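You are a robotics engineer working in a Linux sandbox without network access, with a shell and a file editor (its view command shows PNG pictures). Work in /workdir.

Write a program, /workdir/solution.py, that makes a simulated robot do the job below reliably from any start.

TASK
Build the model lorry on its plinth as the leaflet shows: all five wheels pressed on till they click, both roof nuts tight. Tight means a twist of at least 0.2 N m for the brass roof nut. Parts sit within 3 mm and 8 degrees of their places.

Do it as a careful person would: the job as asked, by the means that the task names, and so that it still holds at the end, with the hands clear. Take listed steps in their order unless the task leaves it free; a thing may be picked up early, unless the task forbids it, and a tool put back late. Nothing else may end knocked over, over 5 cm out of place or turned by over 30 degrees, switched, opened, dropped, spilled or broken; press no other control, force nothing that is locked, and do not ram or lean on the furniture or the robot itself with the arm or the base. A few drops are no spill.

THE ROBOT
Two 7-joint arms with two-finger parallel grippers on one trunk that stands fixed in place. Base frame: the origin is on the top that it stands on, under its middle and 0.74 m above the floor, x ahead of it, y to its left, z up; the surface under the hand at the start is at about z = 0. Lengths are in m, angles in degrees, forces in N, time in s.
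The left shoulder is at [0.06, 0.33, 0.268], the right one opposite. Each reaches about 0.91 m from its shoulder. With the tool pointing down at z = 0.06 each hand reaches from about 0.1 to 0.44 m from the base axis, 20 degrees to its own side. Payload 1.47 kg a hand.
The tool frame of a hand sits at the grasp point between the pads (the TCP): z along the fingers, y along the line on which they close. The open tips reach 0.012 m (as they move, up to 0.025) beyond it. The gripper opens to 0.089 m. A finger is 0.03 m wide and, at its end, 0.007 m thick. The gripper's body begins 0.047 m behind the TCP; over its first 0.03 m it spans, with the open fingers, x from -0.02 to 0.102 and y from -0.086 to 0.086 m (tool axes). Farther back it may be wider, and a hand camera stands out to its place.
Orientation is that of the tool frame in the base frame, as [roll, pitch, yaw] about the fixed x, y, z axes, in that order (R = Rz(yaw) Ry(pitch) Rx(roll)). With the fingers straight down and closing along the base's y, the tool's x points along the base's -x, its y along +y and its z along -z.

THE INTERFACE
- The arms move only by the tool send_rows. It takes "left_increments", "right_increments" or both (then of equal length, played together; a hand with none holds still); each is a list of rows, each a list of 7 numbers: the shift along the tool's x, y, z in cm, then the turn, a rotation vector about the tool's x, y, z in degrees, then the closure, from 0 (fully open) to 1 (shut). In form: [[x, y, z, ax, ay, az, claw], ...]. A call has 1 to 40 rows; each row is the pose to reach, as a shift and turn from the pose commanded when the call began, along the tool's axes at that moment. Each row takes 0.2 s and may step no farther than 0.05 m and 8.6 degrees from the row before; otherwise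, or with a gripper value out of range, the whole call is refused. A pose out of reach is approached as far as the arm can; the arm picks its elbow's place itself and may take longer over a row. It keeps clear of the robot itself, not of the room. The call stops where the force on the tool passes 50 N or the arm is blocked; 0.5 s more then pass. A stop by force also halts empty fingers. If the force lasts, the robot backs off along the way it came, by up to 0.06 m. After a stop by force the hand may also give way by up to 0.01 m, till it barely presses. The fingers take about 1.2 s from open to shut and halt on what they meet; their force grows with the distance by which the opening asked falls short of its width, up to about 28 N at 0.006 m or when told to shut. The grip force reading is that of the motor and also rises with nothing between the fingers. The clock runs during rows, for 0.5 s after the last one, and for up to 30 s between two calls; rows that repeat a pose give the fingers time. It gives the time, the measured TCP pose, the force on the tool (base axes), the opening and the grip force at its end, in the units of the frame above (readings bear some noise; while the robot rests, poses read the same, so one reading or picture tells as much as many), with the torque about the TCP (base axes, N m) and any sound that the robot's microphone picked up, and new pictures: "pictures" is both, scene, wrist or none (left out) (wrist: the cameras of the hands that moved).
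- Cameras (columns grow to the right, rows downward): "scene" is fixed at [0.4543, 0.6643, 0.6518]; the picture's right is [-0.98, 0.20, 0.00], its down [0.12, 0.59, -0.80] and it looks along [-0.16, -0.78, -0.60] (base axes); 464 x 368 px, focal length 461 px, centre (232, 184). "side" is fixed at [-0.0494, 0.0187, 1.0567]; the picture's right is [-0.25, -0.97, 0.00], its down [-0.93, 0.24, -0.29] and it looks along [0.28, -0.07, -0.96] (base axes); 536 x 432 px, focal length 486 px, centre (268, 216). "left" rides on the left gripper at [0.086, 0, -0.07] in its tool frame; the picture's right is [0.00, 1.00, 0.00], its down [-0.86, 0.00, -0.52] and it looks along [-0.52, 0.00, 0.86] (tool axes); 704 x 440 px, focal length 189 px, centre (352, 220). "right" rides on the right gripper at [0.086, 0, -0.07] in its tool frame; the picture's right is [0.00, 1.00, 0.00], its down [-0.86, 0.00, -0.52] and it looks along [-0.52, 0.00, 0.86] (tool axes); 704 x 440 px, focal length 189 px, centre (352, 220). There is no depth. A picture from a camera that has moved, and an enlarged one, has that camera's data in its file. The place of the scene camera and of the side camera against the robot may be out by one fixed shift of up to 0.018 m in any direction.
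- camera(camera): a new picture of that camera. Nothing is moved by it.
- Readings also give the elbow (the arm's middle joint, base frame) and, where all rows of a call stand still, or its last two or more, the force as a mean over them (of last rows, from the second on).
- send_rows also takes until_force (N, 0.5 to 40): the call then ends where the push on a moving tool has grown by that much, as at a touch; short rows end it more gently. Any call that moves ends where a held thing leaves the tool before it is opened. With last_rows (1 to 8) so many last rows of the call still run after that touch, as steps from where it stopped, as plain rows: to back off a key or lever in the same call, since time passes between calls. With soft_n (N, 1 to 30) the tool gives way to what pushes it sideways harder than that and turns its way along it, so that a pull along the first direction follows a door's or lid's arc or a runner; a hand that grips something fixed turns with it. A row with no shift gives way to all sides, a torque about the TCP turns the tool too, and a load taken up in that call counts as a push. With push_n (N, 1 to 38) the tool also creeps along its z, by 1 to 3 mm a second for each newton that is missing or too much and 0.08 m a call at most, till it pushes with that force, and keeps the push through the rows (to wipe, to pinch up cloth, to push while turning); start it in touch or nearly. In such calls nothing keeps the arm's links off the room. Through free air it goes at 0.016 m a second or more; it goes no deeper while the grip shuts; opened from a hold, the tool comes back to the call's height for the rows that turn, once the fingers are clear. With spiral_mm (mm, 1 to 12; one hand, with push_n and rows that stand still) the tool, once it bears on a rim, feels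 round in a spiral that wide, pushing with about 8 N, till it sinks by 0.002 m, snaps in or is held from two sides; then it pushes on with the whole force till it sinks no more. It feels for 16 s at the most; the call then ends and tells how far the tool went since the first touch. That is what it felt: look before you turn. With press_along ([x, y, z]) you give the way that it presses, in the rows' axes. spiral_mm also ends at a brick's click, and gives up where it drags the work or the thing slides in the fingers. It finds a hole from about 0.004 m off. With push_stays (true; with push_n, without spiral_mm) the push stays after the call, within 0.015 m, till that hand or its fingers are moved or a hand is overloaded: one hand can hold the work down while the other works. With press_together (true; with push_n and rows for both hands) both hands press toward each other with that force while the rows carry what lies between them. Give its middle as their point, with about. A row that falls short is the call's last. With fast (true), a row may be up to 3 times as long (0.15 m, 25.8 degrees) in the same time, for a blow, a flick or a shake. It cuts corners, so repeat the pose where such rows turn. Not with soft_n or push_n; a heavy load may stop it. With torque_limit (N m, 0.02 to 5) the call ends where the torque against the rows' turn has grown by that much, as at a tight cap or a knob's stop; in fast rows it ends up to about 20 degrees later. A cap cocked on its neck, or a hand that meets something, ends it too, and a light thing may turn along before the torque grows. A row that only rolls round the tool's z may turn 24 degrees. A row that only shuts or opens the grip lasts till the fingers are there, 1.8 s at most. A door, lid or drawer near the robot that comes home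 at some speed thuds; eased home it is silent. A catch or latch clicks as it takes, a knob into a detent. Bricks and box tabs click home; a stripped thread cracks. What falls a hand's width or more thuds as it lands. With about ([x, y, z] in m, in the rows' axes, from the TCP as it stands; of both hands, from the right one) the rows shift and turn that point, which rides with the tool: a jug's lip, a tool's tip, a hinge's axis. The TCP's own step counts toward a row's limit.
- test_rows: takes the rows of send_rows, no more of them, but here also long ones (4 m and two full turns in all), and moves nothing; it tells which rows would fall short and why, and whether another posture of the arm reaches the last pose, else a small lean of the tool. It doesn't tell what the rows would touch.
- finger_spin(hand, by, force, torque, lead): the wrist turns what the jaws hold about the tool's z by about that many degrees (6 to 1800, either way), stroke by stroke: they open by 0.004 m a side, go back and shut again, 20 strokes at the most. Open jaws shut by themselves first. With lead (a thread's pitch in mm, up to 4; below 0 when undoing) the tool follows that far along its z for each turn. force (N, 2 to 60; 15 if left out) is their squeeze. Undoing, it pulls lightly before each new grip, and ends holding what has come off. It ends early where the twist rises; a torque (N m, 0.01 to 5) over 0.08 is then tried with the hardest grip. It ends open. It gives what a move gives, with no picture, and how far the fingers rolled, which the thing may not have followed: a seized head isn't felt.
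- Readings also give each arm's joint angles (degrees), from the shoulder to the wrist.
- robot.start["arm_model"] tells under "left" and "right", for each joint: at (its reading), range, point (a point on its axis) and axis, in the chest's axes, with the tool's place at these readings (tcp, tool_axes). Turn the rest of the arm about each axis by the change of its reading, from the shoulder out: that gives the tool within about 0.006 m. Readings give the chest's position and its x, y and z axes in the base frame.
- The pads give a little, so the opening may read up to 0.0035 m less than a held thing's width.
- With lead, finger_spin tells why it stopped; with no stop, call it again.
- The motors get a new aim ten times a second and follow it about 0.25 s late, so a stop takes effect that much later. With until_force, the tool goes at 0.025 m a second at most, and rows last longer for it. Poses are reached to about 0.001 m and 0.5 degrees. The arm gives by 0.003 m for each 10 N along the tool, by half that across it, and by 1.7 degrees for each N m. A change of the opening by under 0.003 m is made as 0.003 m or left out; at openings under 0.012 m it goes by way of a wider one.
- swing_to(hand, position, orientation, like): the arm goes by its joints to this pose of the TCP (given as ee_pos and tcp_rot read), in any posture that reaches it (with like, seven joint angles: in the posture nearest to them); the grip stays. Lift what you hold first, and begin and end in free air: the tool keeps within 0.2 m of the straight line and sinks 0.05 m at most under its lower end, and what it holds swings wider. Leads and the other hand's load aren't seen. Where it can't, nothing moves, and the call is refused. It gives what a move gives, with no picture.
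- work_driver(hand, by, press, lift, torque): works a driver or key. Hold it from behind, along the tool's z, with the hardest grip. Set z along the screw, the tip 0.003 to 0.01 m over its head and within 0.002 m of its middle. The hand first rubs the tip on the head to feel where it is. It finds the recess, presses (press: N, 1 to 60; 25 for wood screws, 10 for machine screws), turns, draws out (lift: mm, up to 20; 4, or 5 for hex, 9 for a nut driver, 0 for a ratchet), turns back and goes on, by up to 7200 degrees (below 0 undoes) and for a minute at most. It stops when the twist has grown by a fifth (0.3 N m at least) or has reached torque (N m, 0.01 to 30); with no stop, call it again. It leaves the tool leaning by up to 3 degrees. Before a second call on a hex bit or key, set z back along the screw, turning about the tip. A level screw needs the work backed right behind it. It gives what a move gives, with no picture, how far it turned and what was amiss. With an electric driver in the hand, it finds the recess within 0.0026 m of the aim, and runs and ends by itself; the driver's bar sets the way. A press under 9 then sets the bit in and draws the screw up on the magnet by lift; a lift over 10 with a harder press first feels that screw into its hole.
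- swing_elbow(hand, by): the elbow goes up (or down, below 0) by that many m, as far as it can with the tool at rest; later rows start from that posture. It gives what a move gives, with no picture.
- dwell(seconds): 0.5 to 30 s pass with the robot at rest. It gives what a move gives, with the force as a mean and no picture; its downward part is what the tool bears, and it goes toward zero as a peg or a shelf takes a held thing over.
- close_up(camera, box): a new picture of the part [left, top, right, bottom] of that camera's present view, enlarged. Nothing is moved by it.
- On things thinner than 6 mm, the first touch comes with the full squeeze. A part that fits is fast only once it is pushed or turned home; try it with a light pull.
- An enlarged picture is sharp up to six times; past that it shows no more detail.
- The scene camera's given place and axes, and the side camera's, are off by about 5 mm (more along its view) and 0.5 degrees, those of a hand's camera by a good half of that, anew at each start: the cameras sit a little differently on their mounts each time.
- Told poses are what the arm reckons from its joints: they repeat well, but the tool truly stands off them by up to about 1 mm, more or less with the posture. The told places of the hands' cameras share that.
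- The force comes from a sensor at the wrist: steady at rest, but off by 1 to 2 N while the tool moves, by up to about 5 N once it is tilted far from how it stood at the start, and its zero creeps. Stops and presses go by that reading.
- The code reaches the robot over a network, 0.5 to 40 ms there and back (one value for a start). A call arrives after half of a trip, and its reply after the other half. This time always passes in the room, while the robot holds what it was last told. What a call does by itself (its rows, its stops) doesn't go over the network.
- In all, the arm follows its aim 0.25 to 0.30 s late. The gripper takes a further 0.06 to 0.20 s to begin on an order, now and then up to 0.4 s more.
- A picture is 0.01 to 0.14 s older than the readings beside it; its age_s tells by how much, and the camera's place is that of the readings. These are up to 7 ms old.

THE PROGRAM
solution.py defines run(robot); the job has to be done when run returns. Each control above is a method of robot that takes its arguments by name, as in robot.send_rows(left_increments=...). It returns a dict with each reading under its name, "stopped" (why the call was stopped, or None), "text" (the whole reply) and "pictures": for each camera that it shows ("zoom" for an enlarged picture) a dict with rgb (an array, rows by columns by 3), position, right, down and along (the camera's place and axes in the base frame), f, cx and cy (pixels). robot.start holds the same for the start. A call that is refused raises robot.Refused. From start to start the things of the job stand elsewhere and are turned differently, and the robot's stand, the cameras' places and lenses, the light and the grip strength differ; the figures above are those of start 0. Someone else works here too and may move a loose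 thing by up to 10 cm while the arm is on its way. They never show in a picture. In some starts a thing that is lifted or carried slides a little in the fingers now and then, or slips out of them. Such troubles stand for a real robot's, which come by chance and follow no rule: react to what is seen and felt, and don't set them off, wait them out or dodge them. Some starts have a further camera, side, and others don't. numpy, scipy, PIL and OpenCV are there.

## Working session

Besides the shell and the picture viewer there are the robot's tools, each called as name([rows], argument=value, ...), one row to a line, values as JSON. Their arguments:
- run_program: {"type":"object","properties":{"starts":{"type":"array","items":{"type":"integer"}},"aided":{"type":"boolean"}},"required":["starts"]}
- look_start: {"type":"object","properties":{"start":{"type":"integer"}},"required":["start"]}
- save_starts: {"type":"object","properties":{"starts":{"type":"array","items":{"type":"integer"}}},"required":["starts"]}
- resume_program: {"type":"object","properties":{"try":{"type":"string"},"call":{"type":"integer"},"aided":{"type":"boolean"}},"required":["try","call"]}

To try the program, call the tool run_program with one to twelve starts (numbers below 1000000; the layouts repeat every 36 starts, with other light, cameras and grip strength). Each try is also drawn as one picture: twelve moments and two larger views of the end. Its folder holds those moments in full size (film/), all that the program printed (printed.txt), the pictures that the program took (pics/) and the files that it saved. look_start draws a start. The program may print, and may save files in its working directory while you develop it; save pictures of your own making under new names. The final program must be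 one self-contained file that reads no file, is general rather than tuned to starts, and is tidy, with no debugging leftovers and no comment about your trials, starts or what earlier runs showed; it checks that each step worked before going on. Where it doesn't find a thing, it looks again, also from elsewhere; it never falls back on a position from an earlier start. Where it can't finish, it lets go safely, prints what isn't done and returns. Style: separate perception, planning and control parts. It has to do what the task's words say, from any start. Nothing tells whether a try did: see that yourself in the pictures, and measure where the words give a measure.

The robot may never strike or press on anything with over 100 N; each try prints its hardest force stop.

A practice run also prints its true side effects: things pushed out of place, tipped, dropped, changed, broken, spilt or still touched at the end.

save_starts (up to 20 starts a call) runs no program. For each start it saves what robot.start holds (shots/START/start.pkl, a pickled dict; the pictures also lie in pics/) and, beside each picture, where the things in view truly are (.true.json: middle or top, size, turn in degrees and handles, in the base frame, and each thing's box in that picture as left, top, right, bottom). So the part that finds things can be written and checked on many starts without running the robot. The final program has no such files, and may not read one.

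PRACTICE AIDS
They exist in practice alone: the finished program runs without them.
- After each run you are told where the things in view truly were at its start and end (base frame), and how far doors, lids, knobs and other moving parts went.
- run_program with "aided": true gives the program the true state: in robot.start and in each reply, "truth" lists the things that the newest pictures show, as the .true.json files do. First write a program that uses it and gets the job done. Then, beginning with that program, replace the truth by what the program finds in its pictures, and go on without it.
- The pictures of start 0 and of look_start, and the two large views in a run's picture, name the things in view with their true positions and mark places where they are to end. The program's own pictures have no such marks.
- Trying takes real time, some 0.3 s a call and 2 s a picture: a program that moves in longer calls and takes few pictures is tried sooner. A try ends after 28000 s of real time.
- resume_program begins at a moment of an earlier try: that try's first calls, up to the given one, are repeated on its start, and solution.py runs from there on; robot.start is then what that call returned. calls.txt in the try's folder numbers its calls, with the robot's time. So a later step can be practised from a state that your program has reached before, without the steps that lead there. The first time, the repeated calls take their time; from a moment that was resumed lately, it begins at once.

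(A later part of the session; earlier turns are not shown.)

```bash
cd /workdir && wc -l src/*.py && cat mk.sh
```

```text
   299 src/a_geometry.py
   139 src/b1_shapes.py
    53 src/b2_robot.py
   246 src/b3_kit.py
   233 src/c1_edges.py
    57 src/c2_search.py
    56 src/c3_room.py
   151 src/c4_bench.py
    96 src/d1_kinematics.py
   186 src/d2_reach.py
   274 src/d3_planner.py
   201 src/e1_arm.py
    82 src/f1_scout.py
   252 src/f2_fitter.py
   111 src/f3_builder.py
  2436 total
#!/bin/bash
# build: src/*.py in order; with an argument, that experiment file is appended (it may redefine run)
cd /workdir; (cat src/*.py; [ -n "$1" ] && cat exp/dev.py $@) > solution.py; python -c "import solution"
```

```bash
cd /workdir && cat src/a_geometry.py src/b1_shapes.py src/b2_robot.py src/b3_kit.py
```

```text
"""Builds the model lorry shown on the leaflet with a two-armed robot.

The file is laid out as: geometry, the kit, perception, planning, control and the job itself.
Lengths are in metres and angles in radians, except in the kit's drawings, which are in millimetres.
"""
import heapq
import itertools
from collections import Counter
from dataclasses import dataclass, field
from functools import cached_property, lru_cache

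import cv2
import numpy as np
from scipy import ndimage
from scipy.spatial import ConvexHull
from scipy.spatial.transform import Rotation

# ======================================================================================
# Geometry
# ======================================================================================

MM = 1e-3
DEG = np.pi / 180
X, Y, Z = np.eye(3)


def pose(position=(0, 0, 0), rotation=np.eye(3)):
    matrix = np.eye(4)
    matrix[:3, :3] = rotation
    matrix[:3, 3] = position
    return matrix


def turn(axis, angle):
    return Rotation.from_rotvec(np.multiply(axis, angle)).as_matrix()


def upending(down):
    """The least rotation that makes a direction point down."""
    return Rotation.align_vectors([-Z], [down])[0].as_matrix()


def straighten(matrix):
    """The rotation nearest to a matrix of rounded figures."""
    left, _, right = np.linalg.svd(matrix)
    return left @ right


def from_twist(twist):
    """The pose for a shift and a rotation vector."""
    return pose(twist[:3], Rotation.from_rotvec(twist[3:]).as_matrix())


def to_twist(matrix):
    return np.r_[matrix[:3, 3], Rotation.from_matrix(matrix[:3, :3]).as_rotvec()]


def inverse(matrix):
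    return pose(-matrix[:3, :3].T @ matrix[:3, 3], matrix[:3, :3].T)


def carry(matrix, points):
    """Points of a frame, told in the frame in which that one has the given pose."""
    return np.asarray(points, float) @ matrix[:3, :3].T + matrix[:3, 3]


def shifted(matrix, offset):
    return pose(matrix[:3, 3] + offset, matrix[:3, :3])


def raised(matrix, level):
    """A pose lifted to a level, unless it is higher."""
    return shifted(matrix, max(level - matrix[2, 3], 0) * Z)


def unit(vectors):
    return vectors / np.maximum(np.linalg.norm(vectors, axis=-1, keepdims=True), 1e-12)


def cuboid(middle, half_size):
    return np.add(middle, np.multiply(list(itertools.product((-1, 1), repeat=3)), half_size))


def gap(first, second):
    """Distance and angle between two poses."""
    twist = to_twist(inverse(first) @ second)
    return np.linalg.norm(twist[:3]), np.linalg.norm(twist[3:])


def heading(matrix):
    return np.arctan2(matrix[1, 0], matrix[0, 0])


def slid(matrix, toward):
    """A pose slid and turned on the level, and no more, to be like another."""
    return pose(np.r_[toward[:2, 3], matrix[2, 3]], turn(Z, heading(toward @ inverse(matrix))) @ matrix[:3, :3])


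def wrap(angle):
    return (angle + np.pi) % (2 * np.pi) - np.pi


def hand_down(yaw, lean=0.0):
    """Tool axes with the fingers down and the camera toward yaw; lean swings the fingers away from it."""
    return turn(Z, yaw) @ np.diag([1.0, -1.0, -1.0]) @ turn(Y, -lean)


def _box_distance(excess):
    return (np.linalg.norm(np.maximum(excess, 0), axis=1) + np.minimum(excess.max(1), 0)).min(initial=np.inf)


class Shape:
    """A rigid thing as the edges that a camera sees on it and the solids that hide them.

    It is drawn in millimetres from boxes and rods along the axes of its own frame.
    """

    def __init__(self, spacing=1.5):
        self.spacing = spacing * MM
        self.points = np.zeros((0, 3))
        self.tangents = np.zeros((0, 3))
        self.boxes = []
        self.rods = []

    def _edge(self, points, tangents):
        self.points = np.vstack([self.points, points])
        self.tangents = np.vstack([self.tangents, np.broadcast_to(tangents, points.shape)])

    def _fractions(self, length):
        count = max(2, int(length / self.spacing))
        return (np.arange(count)[:, None] + 0.5) / count

    def line(self, start, end, trim=0.0):
        start, end = np.multiply(start, MM), np.multiply(end, MM)
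        along = unit(end - start)
        start, end = start + trim * MM * along, end - trim * MM * along
        self._edge(start + self._fractions(np.linalg.norm(end - start)) * (end - start), along)

    def ring(self, centre, radius, axis=2):
        count = max(10, int(2 * np.pi * radius * MM / self.spacing))
        angle = (np.arange(count)[:, None] + 0.5) * 2 * np.pi / count
        u, v = np.eye(3)[(axis + 1) % 3], np.eye(3)[(axis + 2) % 3]
        self._edge((centre + radius * (np.cos(angle) * u + np.sin(angle) * v)) * MM,
                   np.cos(angle) * v - np.sin(angle) * u)

    def solid(self, xs, ys, zs):
        self.boxes.append(np.sort([xs, ys, zs]).T * MM)

    def box(self, xs, ys, zs, bevel=0.0, trim=1.0):
        self.solid(xs, ys, zs)
        spans = np.sort([xs, ys, zs]).astype(float)
        for axis, i, j in itertools.product(range(3), (0, 1), (0, 1)):
            u, v = (axis + 1) % 3, (axis + 2) % 3
            if np.ptp(spans[axis]) < 2 * trim + 1:
                continue
            for cut_u, cut_v in {(bevel, 0.0), (0.0, bevel)}:
                ends = np.zeros((2, 3))
                ends[:, axis] = spans[axis]
                ends[:, u] = spans[u, i] + cut_u * (1 - 2 * i)
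                ends[:, v] = spans[v, j] + cut_v * (1 - 2 * j)
                self.line(*ends, trim)

    def rod(self, centre, radius, span, axis=2, rims=(True, True)):
        """A cylinder about the line through centre along an axis, between two coordinates on it."""
        self.rods.append((np.multiply(centre, MM), radius * MM, np.sort(span) * MM, axis))
        for level, drawn in zip(span, rims):
            if drawn:
                self.ring(np.where(np.arange(3) == axis, level, centre), radius, axis)

    @cached_property
    def hulls(self):
        """The corners of each solid, a rod taken as a prism."""
        hulls = [np.array(list(itertools.product(*box.T))) for box in self.boxes]
        angle = (np.arange(16)[:, None] + 0.5) * np.pi / 8
        for centre, radius, span, axis in self.rods:
            u, v, along = np.roll(np.eye(3), -axis - 1, 0)
            rim = centre * (1 - along) + radius * (np.cos(angle) * u + np.sin(angle) * v) / np.cos(np.pi / 16)
            hulls.append(np.vstack([rim + level * along for level in span]))
        return hulls

    @cached_property
    def corners(self):
        return np.vstack(self.hulls or [self.points])

    @cached_property
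    def middle(self):
        return (self.corners.min(0) + self.corners.max(0)) / 2

    @cached_property
    def radius(self):
        return np.linalg.norm(self.corners - self.middle, axis=1).max()

    @cached_property
    def balance(self):
        """About where its weight bears."""
        volumes = [ConvexHull(hull).volume for hull in self.hulls]
        return np.average([hull.mean(0) for hull in self.hulls], 0, volumes)

    @cached_property
    def footings(self):
        """The directions, in its own frame, that point down while it lies steady on a table."""
        found = []
        normals = np.unique(ConvexHull(self.corners).equations[:, :3].round(6), axis=0)
        for down in sorted(normals, key=lambda normal: (normal[2] > -0.999, -np.abs(normal).max())):
            flat = (self.corners - self.balance) @ upending(down).T
            sole = flat[flat[:, 2] < flat[:, 2].min() + 0.01 * MM, :2]
            if ConvexHull(sole, qhull_options="QJ").equations[:, 2].max() < 0.15 * flat[:, 2].min():
                found.append(down)
        return found

    @cached_property
    def surface(self):
        """Points spread over the solids' surfaces."""
        def steps(low, high):
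            return np.linspace(low, high, int((high - low) / (3.5 * MM)) + 2)

        points = []
        for low, high in self.boxes:
            lattice = np.array(list(itertools.product(*map(steps, low, high))))
            points.append(lattice[((lattice == low) | (lattice == high)).any(1)])
        for centre, radius, span, axis in self.rods:
            u, v, along = np.roll(np.eye(3), -axis - 1, 0)
            angle = np.linspace(0, 2 * np.pi, 8 + int(radius / (0.7 * MM)), endpoint=False)[:, None]
            rim = np.cos(angle) * u + np.sin(angle) * v
            rings = [(radius, level) for level in steps(*span)] + list(itertools.product(steps(0, radius)[:-1], span))
            points += [centre * (1 - along) + size * rim + level * along for size, level in rings]
        return np.vstack(points)

    def distance(self, points):
        """How near the points come to the solids; below zero, how deep they go in."""
        nearest = np.inf
        for low, high in self.boxes:
            nearest = min(nearest, _box_distance(np.maximum(low - points, points - high)))
        for centre, radius, span, axis in self.rods:
            radial = np.linalg.norm(np.delete(points - centre, axis, 1), axis=1) - radius
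            axial = np.maximum(span[0] - points[:, axis], points[:, axis] - span[1])
            nearest = min(nearest, _box_distance(np.c_[radial, axial]))
        return nearest

    def outline(self, eye):
        """All edge points and their tangents for an eye, the rods' flanks included."""
        points, tangents = [self.points], [self.tangents]
        for centre, radius, span, axis in self.rods:
            along = np.eye(3)[axis]
            toward = (eye - centre) * (1 - along)
            distance = np.linalg.norm(toward)
            if distance < 1.5 * radius:
                continue
            toward, cos = toward / distance, radius / distance
            spine = centre * (1 - along) + (span[0] + self._fractions(np.ptp(span)) * np.ptp(span)) * along
            for side in (-1, 1):
                points.append(spine + radius * (cos * toward + side * np.sqrt(1 - cos**2) * np.cross(along, toward)))
                tangents.append(np.broadcast_to(along, spine.shape))
        return np.vstack(points), np.vstack(tangents)

    def hides(self, points, eye, skin=0.15 * MM):
        """Which points the solids, pared by a skin, hide from the eye."""
        rays = eye - points
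        rays = np.where(np.abs(rays) < 1e-9, 1e-9, rays)
        hidden = np.zeros(len(points), bool)
        if self.boxes:
            low, high = np.transpose(self.boxes, (1, 2, 0))[..., None] - points.T[:, None]
            a, b = (low + skin) / rays.T[:, None], (high - skin) / rays.T[:, None]
            enter, leave = np.minimum(a, b).max(0), np.maximum(a, b).min(0)
            hidden = ((leave > np.maximum(enter, 0)) & (enter < 1)).any(0)
        for centre, radius, span, axis in self.rods:
            across = [(axis + 1) % 3, (axis + 2) % 3]
            start, ray = (points - centre)[:, across], rays[:, across]
            square = (ray**2).sum(1)
            middle = -(start * ray).sum(1) / square
            spread = middle**2 - ((start**2).sum(1) - (radius - skin) ** 2) / square
            half = np.sqrt(np.maximum(spread, 0))
            a = (span[0] + skin - points[:, axis]) / rays[:, axis]
            b = (span[1] - skin - points[:, axis]) / rays[:, axis]
            enter = np.maximum(middle - half, np.minimum(a, b))
            leave = np.minimum(middle + half, np.maximum(a, b))
            hidden |= (leave > np.maximum(enter, 0)) & (enter < 1)
        return hidden


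class Group(Shape):
    """Several shapes that stand at given poses, taken as one."""

    def __init__(self, members):
        super().__init__()
        self.members = members

    @cached_property
    def hulls(self):
        return [carry(where, hull) for shape, where in self.members for hull in shape.hulls]

    def outline(self, eye):
        drawn = [(shape.outline(carry(inverse(where), eye)), where) for shape, where in self.members]
        return (np.vstack([carry(where, points) for (points, _), where in drawn]),
                np.vstack([tangents @ where[:3, :3].T for (_, tangents), where in drawn]))

    def hides(self, points, eye, skin=0.15 * MM):
        return np.any([shape.hides(carry(inverse(where), points), carry(inverse(where), eye), skin)
                       for shape, where in self.members], 0)


# ======================================================================================
# The kit
# ======================================================================================
# The chassis frame lies in the middle of the deck's top, x toward the tail.

PITCH = 12.7
DECK = 56 * MM
AXLES = (-82.9, 70.1)
AXLE_LEVEL = -11
DECK_PINS = ((-109.5, -12.7), (-109.5, 12.7), (-94, 0), (-72, 0), (-11, -11), (-11, 11), (45.5, 0), (81.5, 0))
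PILLARS = ((-27, -26), (-27, 26))


def grid(count):
    return (np.arange(count) - (count - 1) / 2) * PITCH


def draw_chassis():
    shape = Shape(2.0)
    shape.box((-116, 116), (-31.75, 31.75), (-17, 0))
    shape.box((-128, 128), (-55, 55), (-56, -42.6), trim=4)
    for x, y in itertools.product(grid(18), grid(5)):
        shape.ring((x, y, 0), 2.03)
    for x, y in DECK_PINS:
        shape.rod((x, y, 0), 2, (0, 10), rims=(False, False))
    shape.box((-61.35, -59.85), (-25.4, 25.4), (0, 27.7), trim=2)
    shape.rod((-44, 0, 0), 3.25, (0, 32))
    shape.rod((-44, 0, 0), 2, (32, 40), rims=(False, False))
    for x, y in PILLARS:
        shape.rod((x, y, 0), 4.45, (0, 66.3))
        shape.rod((x, y, 0), 2.9, (66.3, 76.5), rims=(False, False))
    for x, side in itertools.product(AXLES, (-1, 1)):
        shape.rod((x, 0, AXLE_LEVEL), 4.85, (side * 31.75, side * 34.7), axis=1)
        shape.rod((x, 0, AXLE_LEVEL), 2, (side * 34.7, side * 48.5), axis=1, rims=(False, False))
    return shape


def draw_wheel():
    shape = Shape(1.0)
    shape.rod((0, 0, 0), 21.6, (-4.7, 4.7))
    shape.rod((0, 0, 0), 19.6, (-6.5, 6.5))
    for side, radius in itertools.product((-1, 1), (15.55, 4.45, 2.75)):
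        shape.ring((0, 0, side * 6.5), radius)
    return shape


def draw_clockwork():
    shape = Shape(1.0)
    shape.box((-16.9, 16.9), (-16.9, 16.9), (22.4, 24), trim=3)
    shape.box((-16.9, 16.9), (-16.9, 16.9), (0, 1.6), trim=3)
    shape.rod((0, 0, 0), 13, (1.6, 22.4), rims=(False, False))
    shape.rod((0, 0, 0), 2.5, (24, 35.3))
    shape.ring((0, 0, 37), 1.2)
    for side in (-1, 1):
        shape.ring((side * 11, 0, 24), 2.5)
    return shape


def draw_radiator():
    shape = Shape(1.0)
    shape.box((-5.45, 5.45), (-22, 22), (0, 38), bevel=0.83, trim=1.5)
    shape.rod((0, 0, 0), 3.15, (38, 41.8))
    return shape


def draw_bonnet():
    shape = Shape(1.0)
    shape.box((-19.5, 19.5), (-20, 20), (29.5, 31))
    for side in (-1, 1):
        shape.box((-19.5, 19.5), (side * 18.5, side * 20), (0, 29.5))
    for x, y in itertools.product(grid(3), grid(3)):
        shape.ring((x, y, 31), 2.1 if x or y else 3.2)
    return shape


def draw_steering_wheel():
    shape = Shape(1.0)
    shape.rod((0, 0, 0), 13, (0, 9))
    for radius in (10.2, 6.45, 2.75):
        shape.ring((0, 0, 9), radius)
    return shape
< truncated lines 383-387 >
...evel=1.28, trim=2)
    shape.box((5.1, 12), (-19, 19), (14, 40.3), bevel=1.28, trim=2)
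    for side in (-1, 1):
        shape.ring((-2.9, side * 11, 16), 2.95)
    return shape


def draw_bed():
    shape = Shape(1.2)
    shape.box((-50.9, 50.9), (-28.45, 28.45), (0, 11.9))
    shape.box((-50.1, -48.5), (-25.3, 25.3), (11.9, 50), trim=2)
    for side in (-1, 1):
        for x, y in ((side * 18, 0), (-31.4, side * 23), (19.4, side * 23), (44, side * 12.7)):
            shape.ring((x, y, 11.9), 2.6)
    return shape


def draw_board(columns):
    half = columns * PITCH / 2
    shape = Shape(1.0)
    shape.box((-half, half), (-0.75, 0.75), (0, 25.3), trim=2.5)
    for side in (-1, 1):
        shape.rod((side * (half - PITCH), 0, 0), 3.3, (0, 23.6))
        shape.rod((side * (half - PITCH), 0, 0), 2, (-10, 0), rims=(False, False))
        for x, z in itertools.product(grid(columns), 12.7 + grid(2)):
            shape.ring((x, side * 0.75, z), 2.1, axis=1)
    return shape


def draw_roof():
    shape = Shape(1.2)
    shape.box((-38.1, 38.1), (-28, 28), (8.5, 10))
    for side in (-1, 1):
        shape.box((-38.1, 38.1), (side * 26.5, side * 28), (0, 8.5))
        shape.ring((side * 26, 0, 10), 3.4)
    for x, y in itertools.product(grid(6), grid(4)):
        shape.ring((x, y, 10), 2.05)
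    return shape


def draw_nut():
    shape = Shape(0.8)
    shape.rod((0, 0, 0), 12.1, (3, 13))
    shape.rod((0, 0, 0), 6, (0, 3), rims=(False, False))
    shape.ring((0, 0, 13), 3.25)
    return shape


def draw_rack(half_x, half_y, height):
    shape = Shape(1.5)
    shape.box((-half_x, half_x), (-half_y, half_y), (0, height), trim=3)
    return shape


# ======================================================================================
# The robot's build
# ======================================================================================

FULL_OPENING = 88.7 * MM
PAD = 15 * MM
PAD_LENGTH = 38 * MM
FEET = np.array([(0, 0, 0), (0.06, 0.33, 0), (0.06, -0.33, 0)])
CAMERA = pose((0.086, 0, -0.07), turn(Y, -31.15 * DEG) @ turn(Z, 90 * DEG))

# Balls (x, y, z, radius) that cover the hand, in its own frame, and the pole between the arms.
HAND_BALLS = MM * np.array([
    (0, 0, 0, 30), (0, -38, -25, 22), (0, 38, -25, 22), (0, -58, -65, 22), (0, 58, -65, 22), (4, -22, -80, 38),
    (4, 22, -80, 38), (-35, 0, -100, 28), (0, 0, -125, 50), (0, 0, -180, 45), (0, 0, -240, 48), (88, 0, -80, 27)])
POLE_BALLS = MM * np.array([(0, 0, 0, 55), (0, 0, 55, 35), (-55, 0, 100, 45), (5, 0, 100, 45)]
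                           + [(-0.235 * rise, 0, 100 + rise, 35) for rise in range(50, 900, 50)])


def tip_reach(opening):
    """How far the fingertips stand beyond the TCP: they swing on links."""
    return np.sqrt(0.055**2 - (opening / 2 - 0.0089) ** 2) - 0.030


@lru_cache(maxsize=None)
def draw_hand(opening, with_camera=False):
    half, tip = opening / 2 / MM, tip_reach(opening) / MM
    shape = Shape()
    for side in (-1, 1):
        shape.solid((-15, 15), (side * half, side * (half + 7)), (tip - 38, tip))
        shape.solid((-8, 8), (side * half, side * (half + 14)), (tip - 40, tip - 8))
        shape.solid((-13.5, 13.5), (side * half, side * (half + 19)), (tip - 52, tip - 38))
        shape.solid((-9, 9), (0, side * (54 + 0.72 * half)), (-90, tip - 62))
        shape.solid((-9, 9), (side * half, side * (half + 40)), (tip - 66, tip - 46))
    shape.solid((-22, 30), (-52, 52), (-150, -47))
    shape.solid((-55, 38), (-38, 38), (-200, -78))
    if with_camera:
        shape.solid((68, 108), (-17, 17), (-100, -62))
    return shape


def draw_finger_edges(opening):
    """The edges of the fingers that the hand's own camera sees sharply."""
    half, tip = opening / 2 / MM, tip_reach(opening) / MM
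    shape = Shape(0.5)
    for side in (-1, 1):
        shape.line((-10, side * half, tip - 1), (10, side * half, tip - 1))
        shape.line((-14.5, side * half, tip - 5), (-14.5, side * half, tip - 28))
        shape.line((16.15, side * (half + 6.83), tip - 2.5), (16.15, side * (half + 6.83), tip - 11))
        shape.line((16.15, side * (half + 3), tip - 2.45), (16.15, side * (half + 6), tip - 2.45))
        shape.line((7.95, side * (half + 13.92), tip - 12), (7.95, side * (half + 13.92), tip - 22))
    return shape


# ======================================================================================
# The parts and the leaflet's steps
# ======================================================================================

@dataclass(eq=False)
class Grasp:
    """The tool's pose in a part's frame, the width that the fingers close on, and how poor a hold that gives.

    Grasps of one family come from the same direction.
    """
    tool: np.ndarray
    width: float
    flaw: float = 0.0
    family: tuple = ()


@dataclass(eq=False)
class Pinch:
    """A box in a part (mm) on whose faces the fingers can close along an axis, and what speaks against doing so."""
    closing: np.ndarray
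    xs: tuple
    ys: tuple
    zs: tuple
    flaw: float = 0.0

    LEANS = np.arange(-60, 61, 15) * DEG
    RISES = np.array([-11, -8, -5, 1.6, 2.6, 4.5, 7.5, 11, 15, 20, 26]) * MM

    def bearings(self):
        """Each way of coming at the box: the side that is taken for its bottom, and the tool's axes."""
        across = np.roll(self.closing, 1), np.roll(self.closing, 2)
        for side, sign, lean, flip in itertools.product(across, (-1, 1), self.LEANS, (-1, 1)):
            fingers = turn(self.closing, lean) @ (sign * side)
            yield sign * side, np.transpose([np.cross(flip * self.closing, fingers), flip * self.closing, fingers])

    def grasps(self, down, axes, shape):
        """The grasps of one bearing, with the pads' leading corners at several heights and places along the box."""
        low, high = np.transpose([self.xs, self.ys, self.zs]) * MM
        width, middle, along = (high - low) @ self.closing, (low + high) / 2, np.cross(self.closing, down)
        half = (high - low) / 2 * (1 - self.closing)
        face = middle + np.array(list(itertools.product(*(np.linspace(-size, size, int(size / MM) + 1) for size in half))))
        corner = axes @ [PAD * np.sign(np.round(axes[:, 0] @ down, 6)), 0, tip_reach(width)]
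        slides = np.arange(-26, 27) * 2.5 * MM
        underneath = (shape.corners @ down).max() - middle @ down - half @ np.abs(down)
        for rise in self.RISES[self.RISES + underneath > 1.5 * MM]:
            places = middle + (half @ np.abs(down) - rise) * down - corner + slides[:, None] * along
            x, _, z = np.moveaxis((face - places[:, None]) @ axes - tip_reach(width) * Z, -1, 0)
            inset = np.minimum(PAD - np.abs(x), np.minimum(-z, PAD_LENGTH + z))
            shares = (inset > 0) / np.maximum((inset > 0).sum(1, keepdims=True), 1)
            patch = shares @ face
            size = np.sqrt(np.abs(shares @ (face**2).sum(1) - (patch**2).sum(1)))
            lever = np.linalg.norm((patch - shape.balance) * (1 - self.closing), axis=1)
            flaws = (0.6 * np.exp(-np.maximum(inset.max(1), 0) / (4 * MM)) + 0.5 * np.exp(-size / (3 * MM))
                     + 8 * lever + 0.5 * np.abs(slides) + self.flaw)
            for index in range(flaws.argmin() % 3, len(slides), 3):
                if inset[index].max() > 0.8 * MM:
                    yield Grasp(pose(places[index], axes), width, flaws[index], (self, *axes.round(3).ravel()))


@dataclass(eq=False)
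class Kind:
    """A sort of thing.

    turns counts the turns about its z that leave it as it was, and a reversible one may be turned over as well.
    """
    name: str
    shape: Shape
    colours: str
    turns: int = 1
    pinches: tuple = ()
    reversible: bool = False

    @cached_property
    def twins(self):
        return np.array([pose(rotation=turn(Z, 2 * np.pi * index / self.turns) @ turn(X, over * np.pi))
                         for over in range(1 + self.reversible) for index in range(self.turns)])

    def unlike(self, directions, others, angle):
        """Whether no twin turns some directions into any of the others."""
        turned = self.twins[:, :3, :3] @ directions
        return all(np.abs(turned - other).max((1, 2)).min() > angle for other in others)

    @cached_property
    def rests(self):
        """The ways in which it can lie on the table, the right way up first."""
        downs = []
        for down in self.shape.footings:
            if self.unlike(down[:, None], downs, 12 * DEG):
                downs.append(down[:, None])
        turns = [upending(down.ravel()) for down in downs]
        return [pose(-(self.shape.corners @ axes[2]).min() * Z, axes) for axes in turns]

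    def levelled(self, where):
        """A pose put flat on the table, if it is all but that."""
        for rest, twin in itertools.product(self.rests, self.twins):
            if np.linalg.norm((rest @ twin)[2, :3] - where[2, :3]) < 3 * DEG:
                return slid(rest @ twin, where)
        return where

    @cached_property
    def grasps(self):
        found = []
        for pinch in self.pinches:
            bearings = []
            for down, axes in pinch.bearings():
                if self.unlike(np.c_[down, axes], bearings, DEG):
                    bearings.append(np.c_[down, axes])
                    found += pinch.grasps(down, axes, self.shape)
        return found


CHASSIS = Kind("chassis", draw_chassis(), "purple yellow", 1, (Pinch(Y, (-60, 60), (-31.75, 31.75), (-17, 0)),))
WHEEL_RACK = Kind("wheel rack", draw_rack(66, 40, 12), "yellow", 2)
BOARD_RACK = Kind("board rack", draw_rack(46, 49.7, 16), "yellow")
WHEEL = Kind("wheel", draw_wheel(), "dark", 24, reversible=True, pinches=(
    Pinch(X, (-21.65, 21.65), (0, 0), (-6, 6)), Pinch(Z, (-13, 13), (-13, 13), (-6.5, 6.5), 0.9)))
CLOCKWORK = Kind("clockwork unit", draw_clockwork(), "dark", 2, (
    Pinch(Y, (-16, 16), (-16.9, 16.9), (0, 24)), Pinch(X, (-16.9, 16.9), (-16, 16), (0, 24), 0.2)))
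RADIATOR = Kind("radiator", draw_radiator(), "yellow pale", 2, (
    Pinch(Y, (-4.6, 4.6), (-22, 22), (0, 37)), Pinch(X, (-5.45, 5.45), (-21, 21), (0, 37), 0.2)))
BONNET = Kind("bonnet", draw_bonnet(), "teal", 2, (
    Pinch(Y, (-19.5, 19.5), (-20, 20), (0, 31)), Pinch(X, (-19.5, 19.5), (-20, 20), (29.5, 31), 0.3)))
STEERING_WHEEL = Kind("steering wheel", draw_steering_wheel(), "dark", 24, (
    Pinch(X, (-13, 13), (0, 0), (0, 9)), Pinch(Z, (-8, 8), (-8, 8), (0, 9), 0.3)))
SEAT = Kind("seat", draw_seat(), "red", 1, (
    Pinch(Y, (-11, 11), (-19, 19), (0, 15)), Pinch(Y, (6, 11), (-19, 19), (0, 39)),
    Pinch(X, (5.1, 12), (-18, 18), (17, 39), 0.3), Pinch(X, (-12, 12), (-18, 18), (0, 15), 0.3),
    Pinch(Z, (-11, 3), (-18, 18), (0, 16), 0.3)))
BED = Kind("load bed", draw_bed(), "yellow teal", 1, (
    Pinch(Y, (-50, 50), (-28.45, 28.45), (0, 11.9)), Pinch(X, (-50.1, -48.5), (-25, 25), (13, 50), 0.5),
    Pinch(Z, (-44, 50), (-28, 28), (0, 11.9), 0.3)))
TAILBOARD = Kind("tailboard", draw_board(4), "pale yellow", 2, (
    Pinch(Y, (-12.7, 12.7), (-3.3, 3.3), (0, 23.6)), Pinch(X, (-25.4, 25.4), (-0.75, 0.75), (0, 25), 0.5)))
SIDEBOARD = Kind("sideboard", draw_board(6), "teal yellow", 2, (
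    Pinch(Y, (-21, 21), (-0.75, 0.75), (0, 25)), Pinch(X, (-38.1, 38.1), (-0.75, 0.75), (0, 25), 0.5)))
ROOF = Kind("roof", draw_roof(), "pale", 2, (
    Pinch(Y, (-38, 38), (-28, 28), (0, 10)), Pinch(X, (-38.1, 38.1), (-28, 28), (8.5, 10), 0.3)))
NUT = Kind("nut", draw_nut(), "yellow pale", 24, (
    Pinch(X, (-12.1, 12.1), (0, 0), (3, 13)), Pinch(Z, (-4, 4), (-4, 4), (0, 13), 0.3)))
KIT = (CHASSIS, WHEEL_RACK, BOARD_RACK, CLOCKWORK, RADIATOR, BONNET, STEERING_WHEEL, SEAT, BED, ROOF, NUT, NUT)


@dataclass(eq=False)
class Place:
    """Where a kind of part goes on the kind that bears it, or on the table.

    It goes in along a way; it meets its pins at entry, and is let go while still short of home (mm).
    """
    kind: Kind
    bearer: Kind | None
    spot: tuple
    entry: float = 10.0
    axes: np.ndarray = field(default_factory=lambda: np.eye(3))
    way: np.ndarray = field(default_factory=lambda: Z)
    short: float = 0.0

    def pose(self, out=0.0):
        return pose(np.multiply(self.spot, MM) + out * self.way, self.axes)

    @property
    def threaded(self):
        return self.kind is NUT and self.bearer is CHASSIS


ON_EDGE = turn(X, 90 * DEG)
CROSSWISE = turn(Z, 90 * DEG)
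SLOTS = (
    *(Place(WHEEL, WHEEL_RACK, (x, y, 25.5), 9, ON_EDGE) for x in (-38, 38) for y in (-23, 23)),
    *(Place(SIDEBOARD, BOARD_RACK, (0, y, 16)) for y in (-36, 0)),
    Place(TAILBOARD, BOARD_RACK, (0, 36, 16)),
)
LEAFLET = (
    *(Place(WHEEL, CHASSIS, (x, side * 41.4, AXLE_LEVEL), 14, ON_EDGE, side * Y, 5.5) for x in AXLES for side in (-1, 1)),
    Place(CLOCKWORK, CHASSIS, (-83, 0, 0)),
    Place(RADIATOR, CHASSIS, (-109.5, 0, 0)),
    Place(BONNET, CHASSIS, (-83, 0, 0), 40),
    Place(STEERING_WHEEL, CHASSIS, (-44, 0, 32), 9, short=1.5),
    Place(SEAT, CHASSIS, (-8.1, 0, 0)),
    Place(BED, CHASSIS, (63.5, 0, 0)),
    Place(TAILBOARD, BED, (44, 0, 11.9), axes=CROSSWISE),
    *(Place(SIDEBOARD, BED, (-6, side * 23, 11.9)) for side in (-1, 1)),
    Place(ROOF, CHASSIS, (-27, 0, 58), 11, CROSSWISE),
    *(Place(NUT, CHASSIS, (x, y, 68), 9, short=6) for x, y in PILLARS),
)


class Thing:
    """One thing of the kit.

    Its mounting is its pose on what bears it, or in the base frame; None while it is lost.
    Its haunts are mountings and bearers at which it is worth looking for it then.
    """

    def __init__(self, kind):
        self.kind = kind
        self.mounting = None
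        self.bearer = None
        self.load = []
        self.last_seen = None
        self.haunts = []

    def put(self, mounting, bearer=None):
        if self.bearer:
            self.bearer.load.remove(self)
        if bearer:
            bearer.load.append(self)
        self.mounting, self.bearer = mounting, bearer

    def hand_to(self, bearer):
        """Let another thing, or the table, bear it where it is."""
        self.put(inverse(bearer.pose) @ self.pose if bearer else self.pose, bearer)

    def lose(self):
        self.last_seen = self.pose
        self.put(None)

    def mark(self):
        self.haunts = [(self.mounting, self.bearer)]

    @property
    def root(self):
        return self.bearer.root if self.bearer else self

    @property
    def family(self):
        return [self] + [member for thing in self.load for member in thing.family]

    @property
    def pose(self):
        return self.bearer.pose @ self.mounting if self.bearer else self.mounting

    @pose.setter
    def pose(self, where):
        self.mounting = inverse(self.bearer.pose) @ where if self.bearer else where

    @property
    def middle(self):
        return carry(self.pose, self.kind.shape.middle)

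    @property
    def whole(self):
        """Its shape with all that it bears."""
        borne = [(thing.whole, thing.mounting) for thing in self.load]
        return Group([(self.kind.shape, np.eye(4)), *borne]) if borne else self.kind.shape
```

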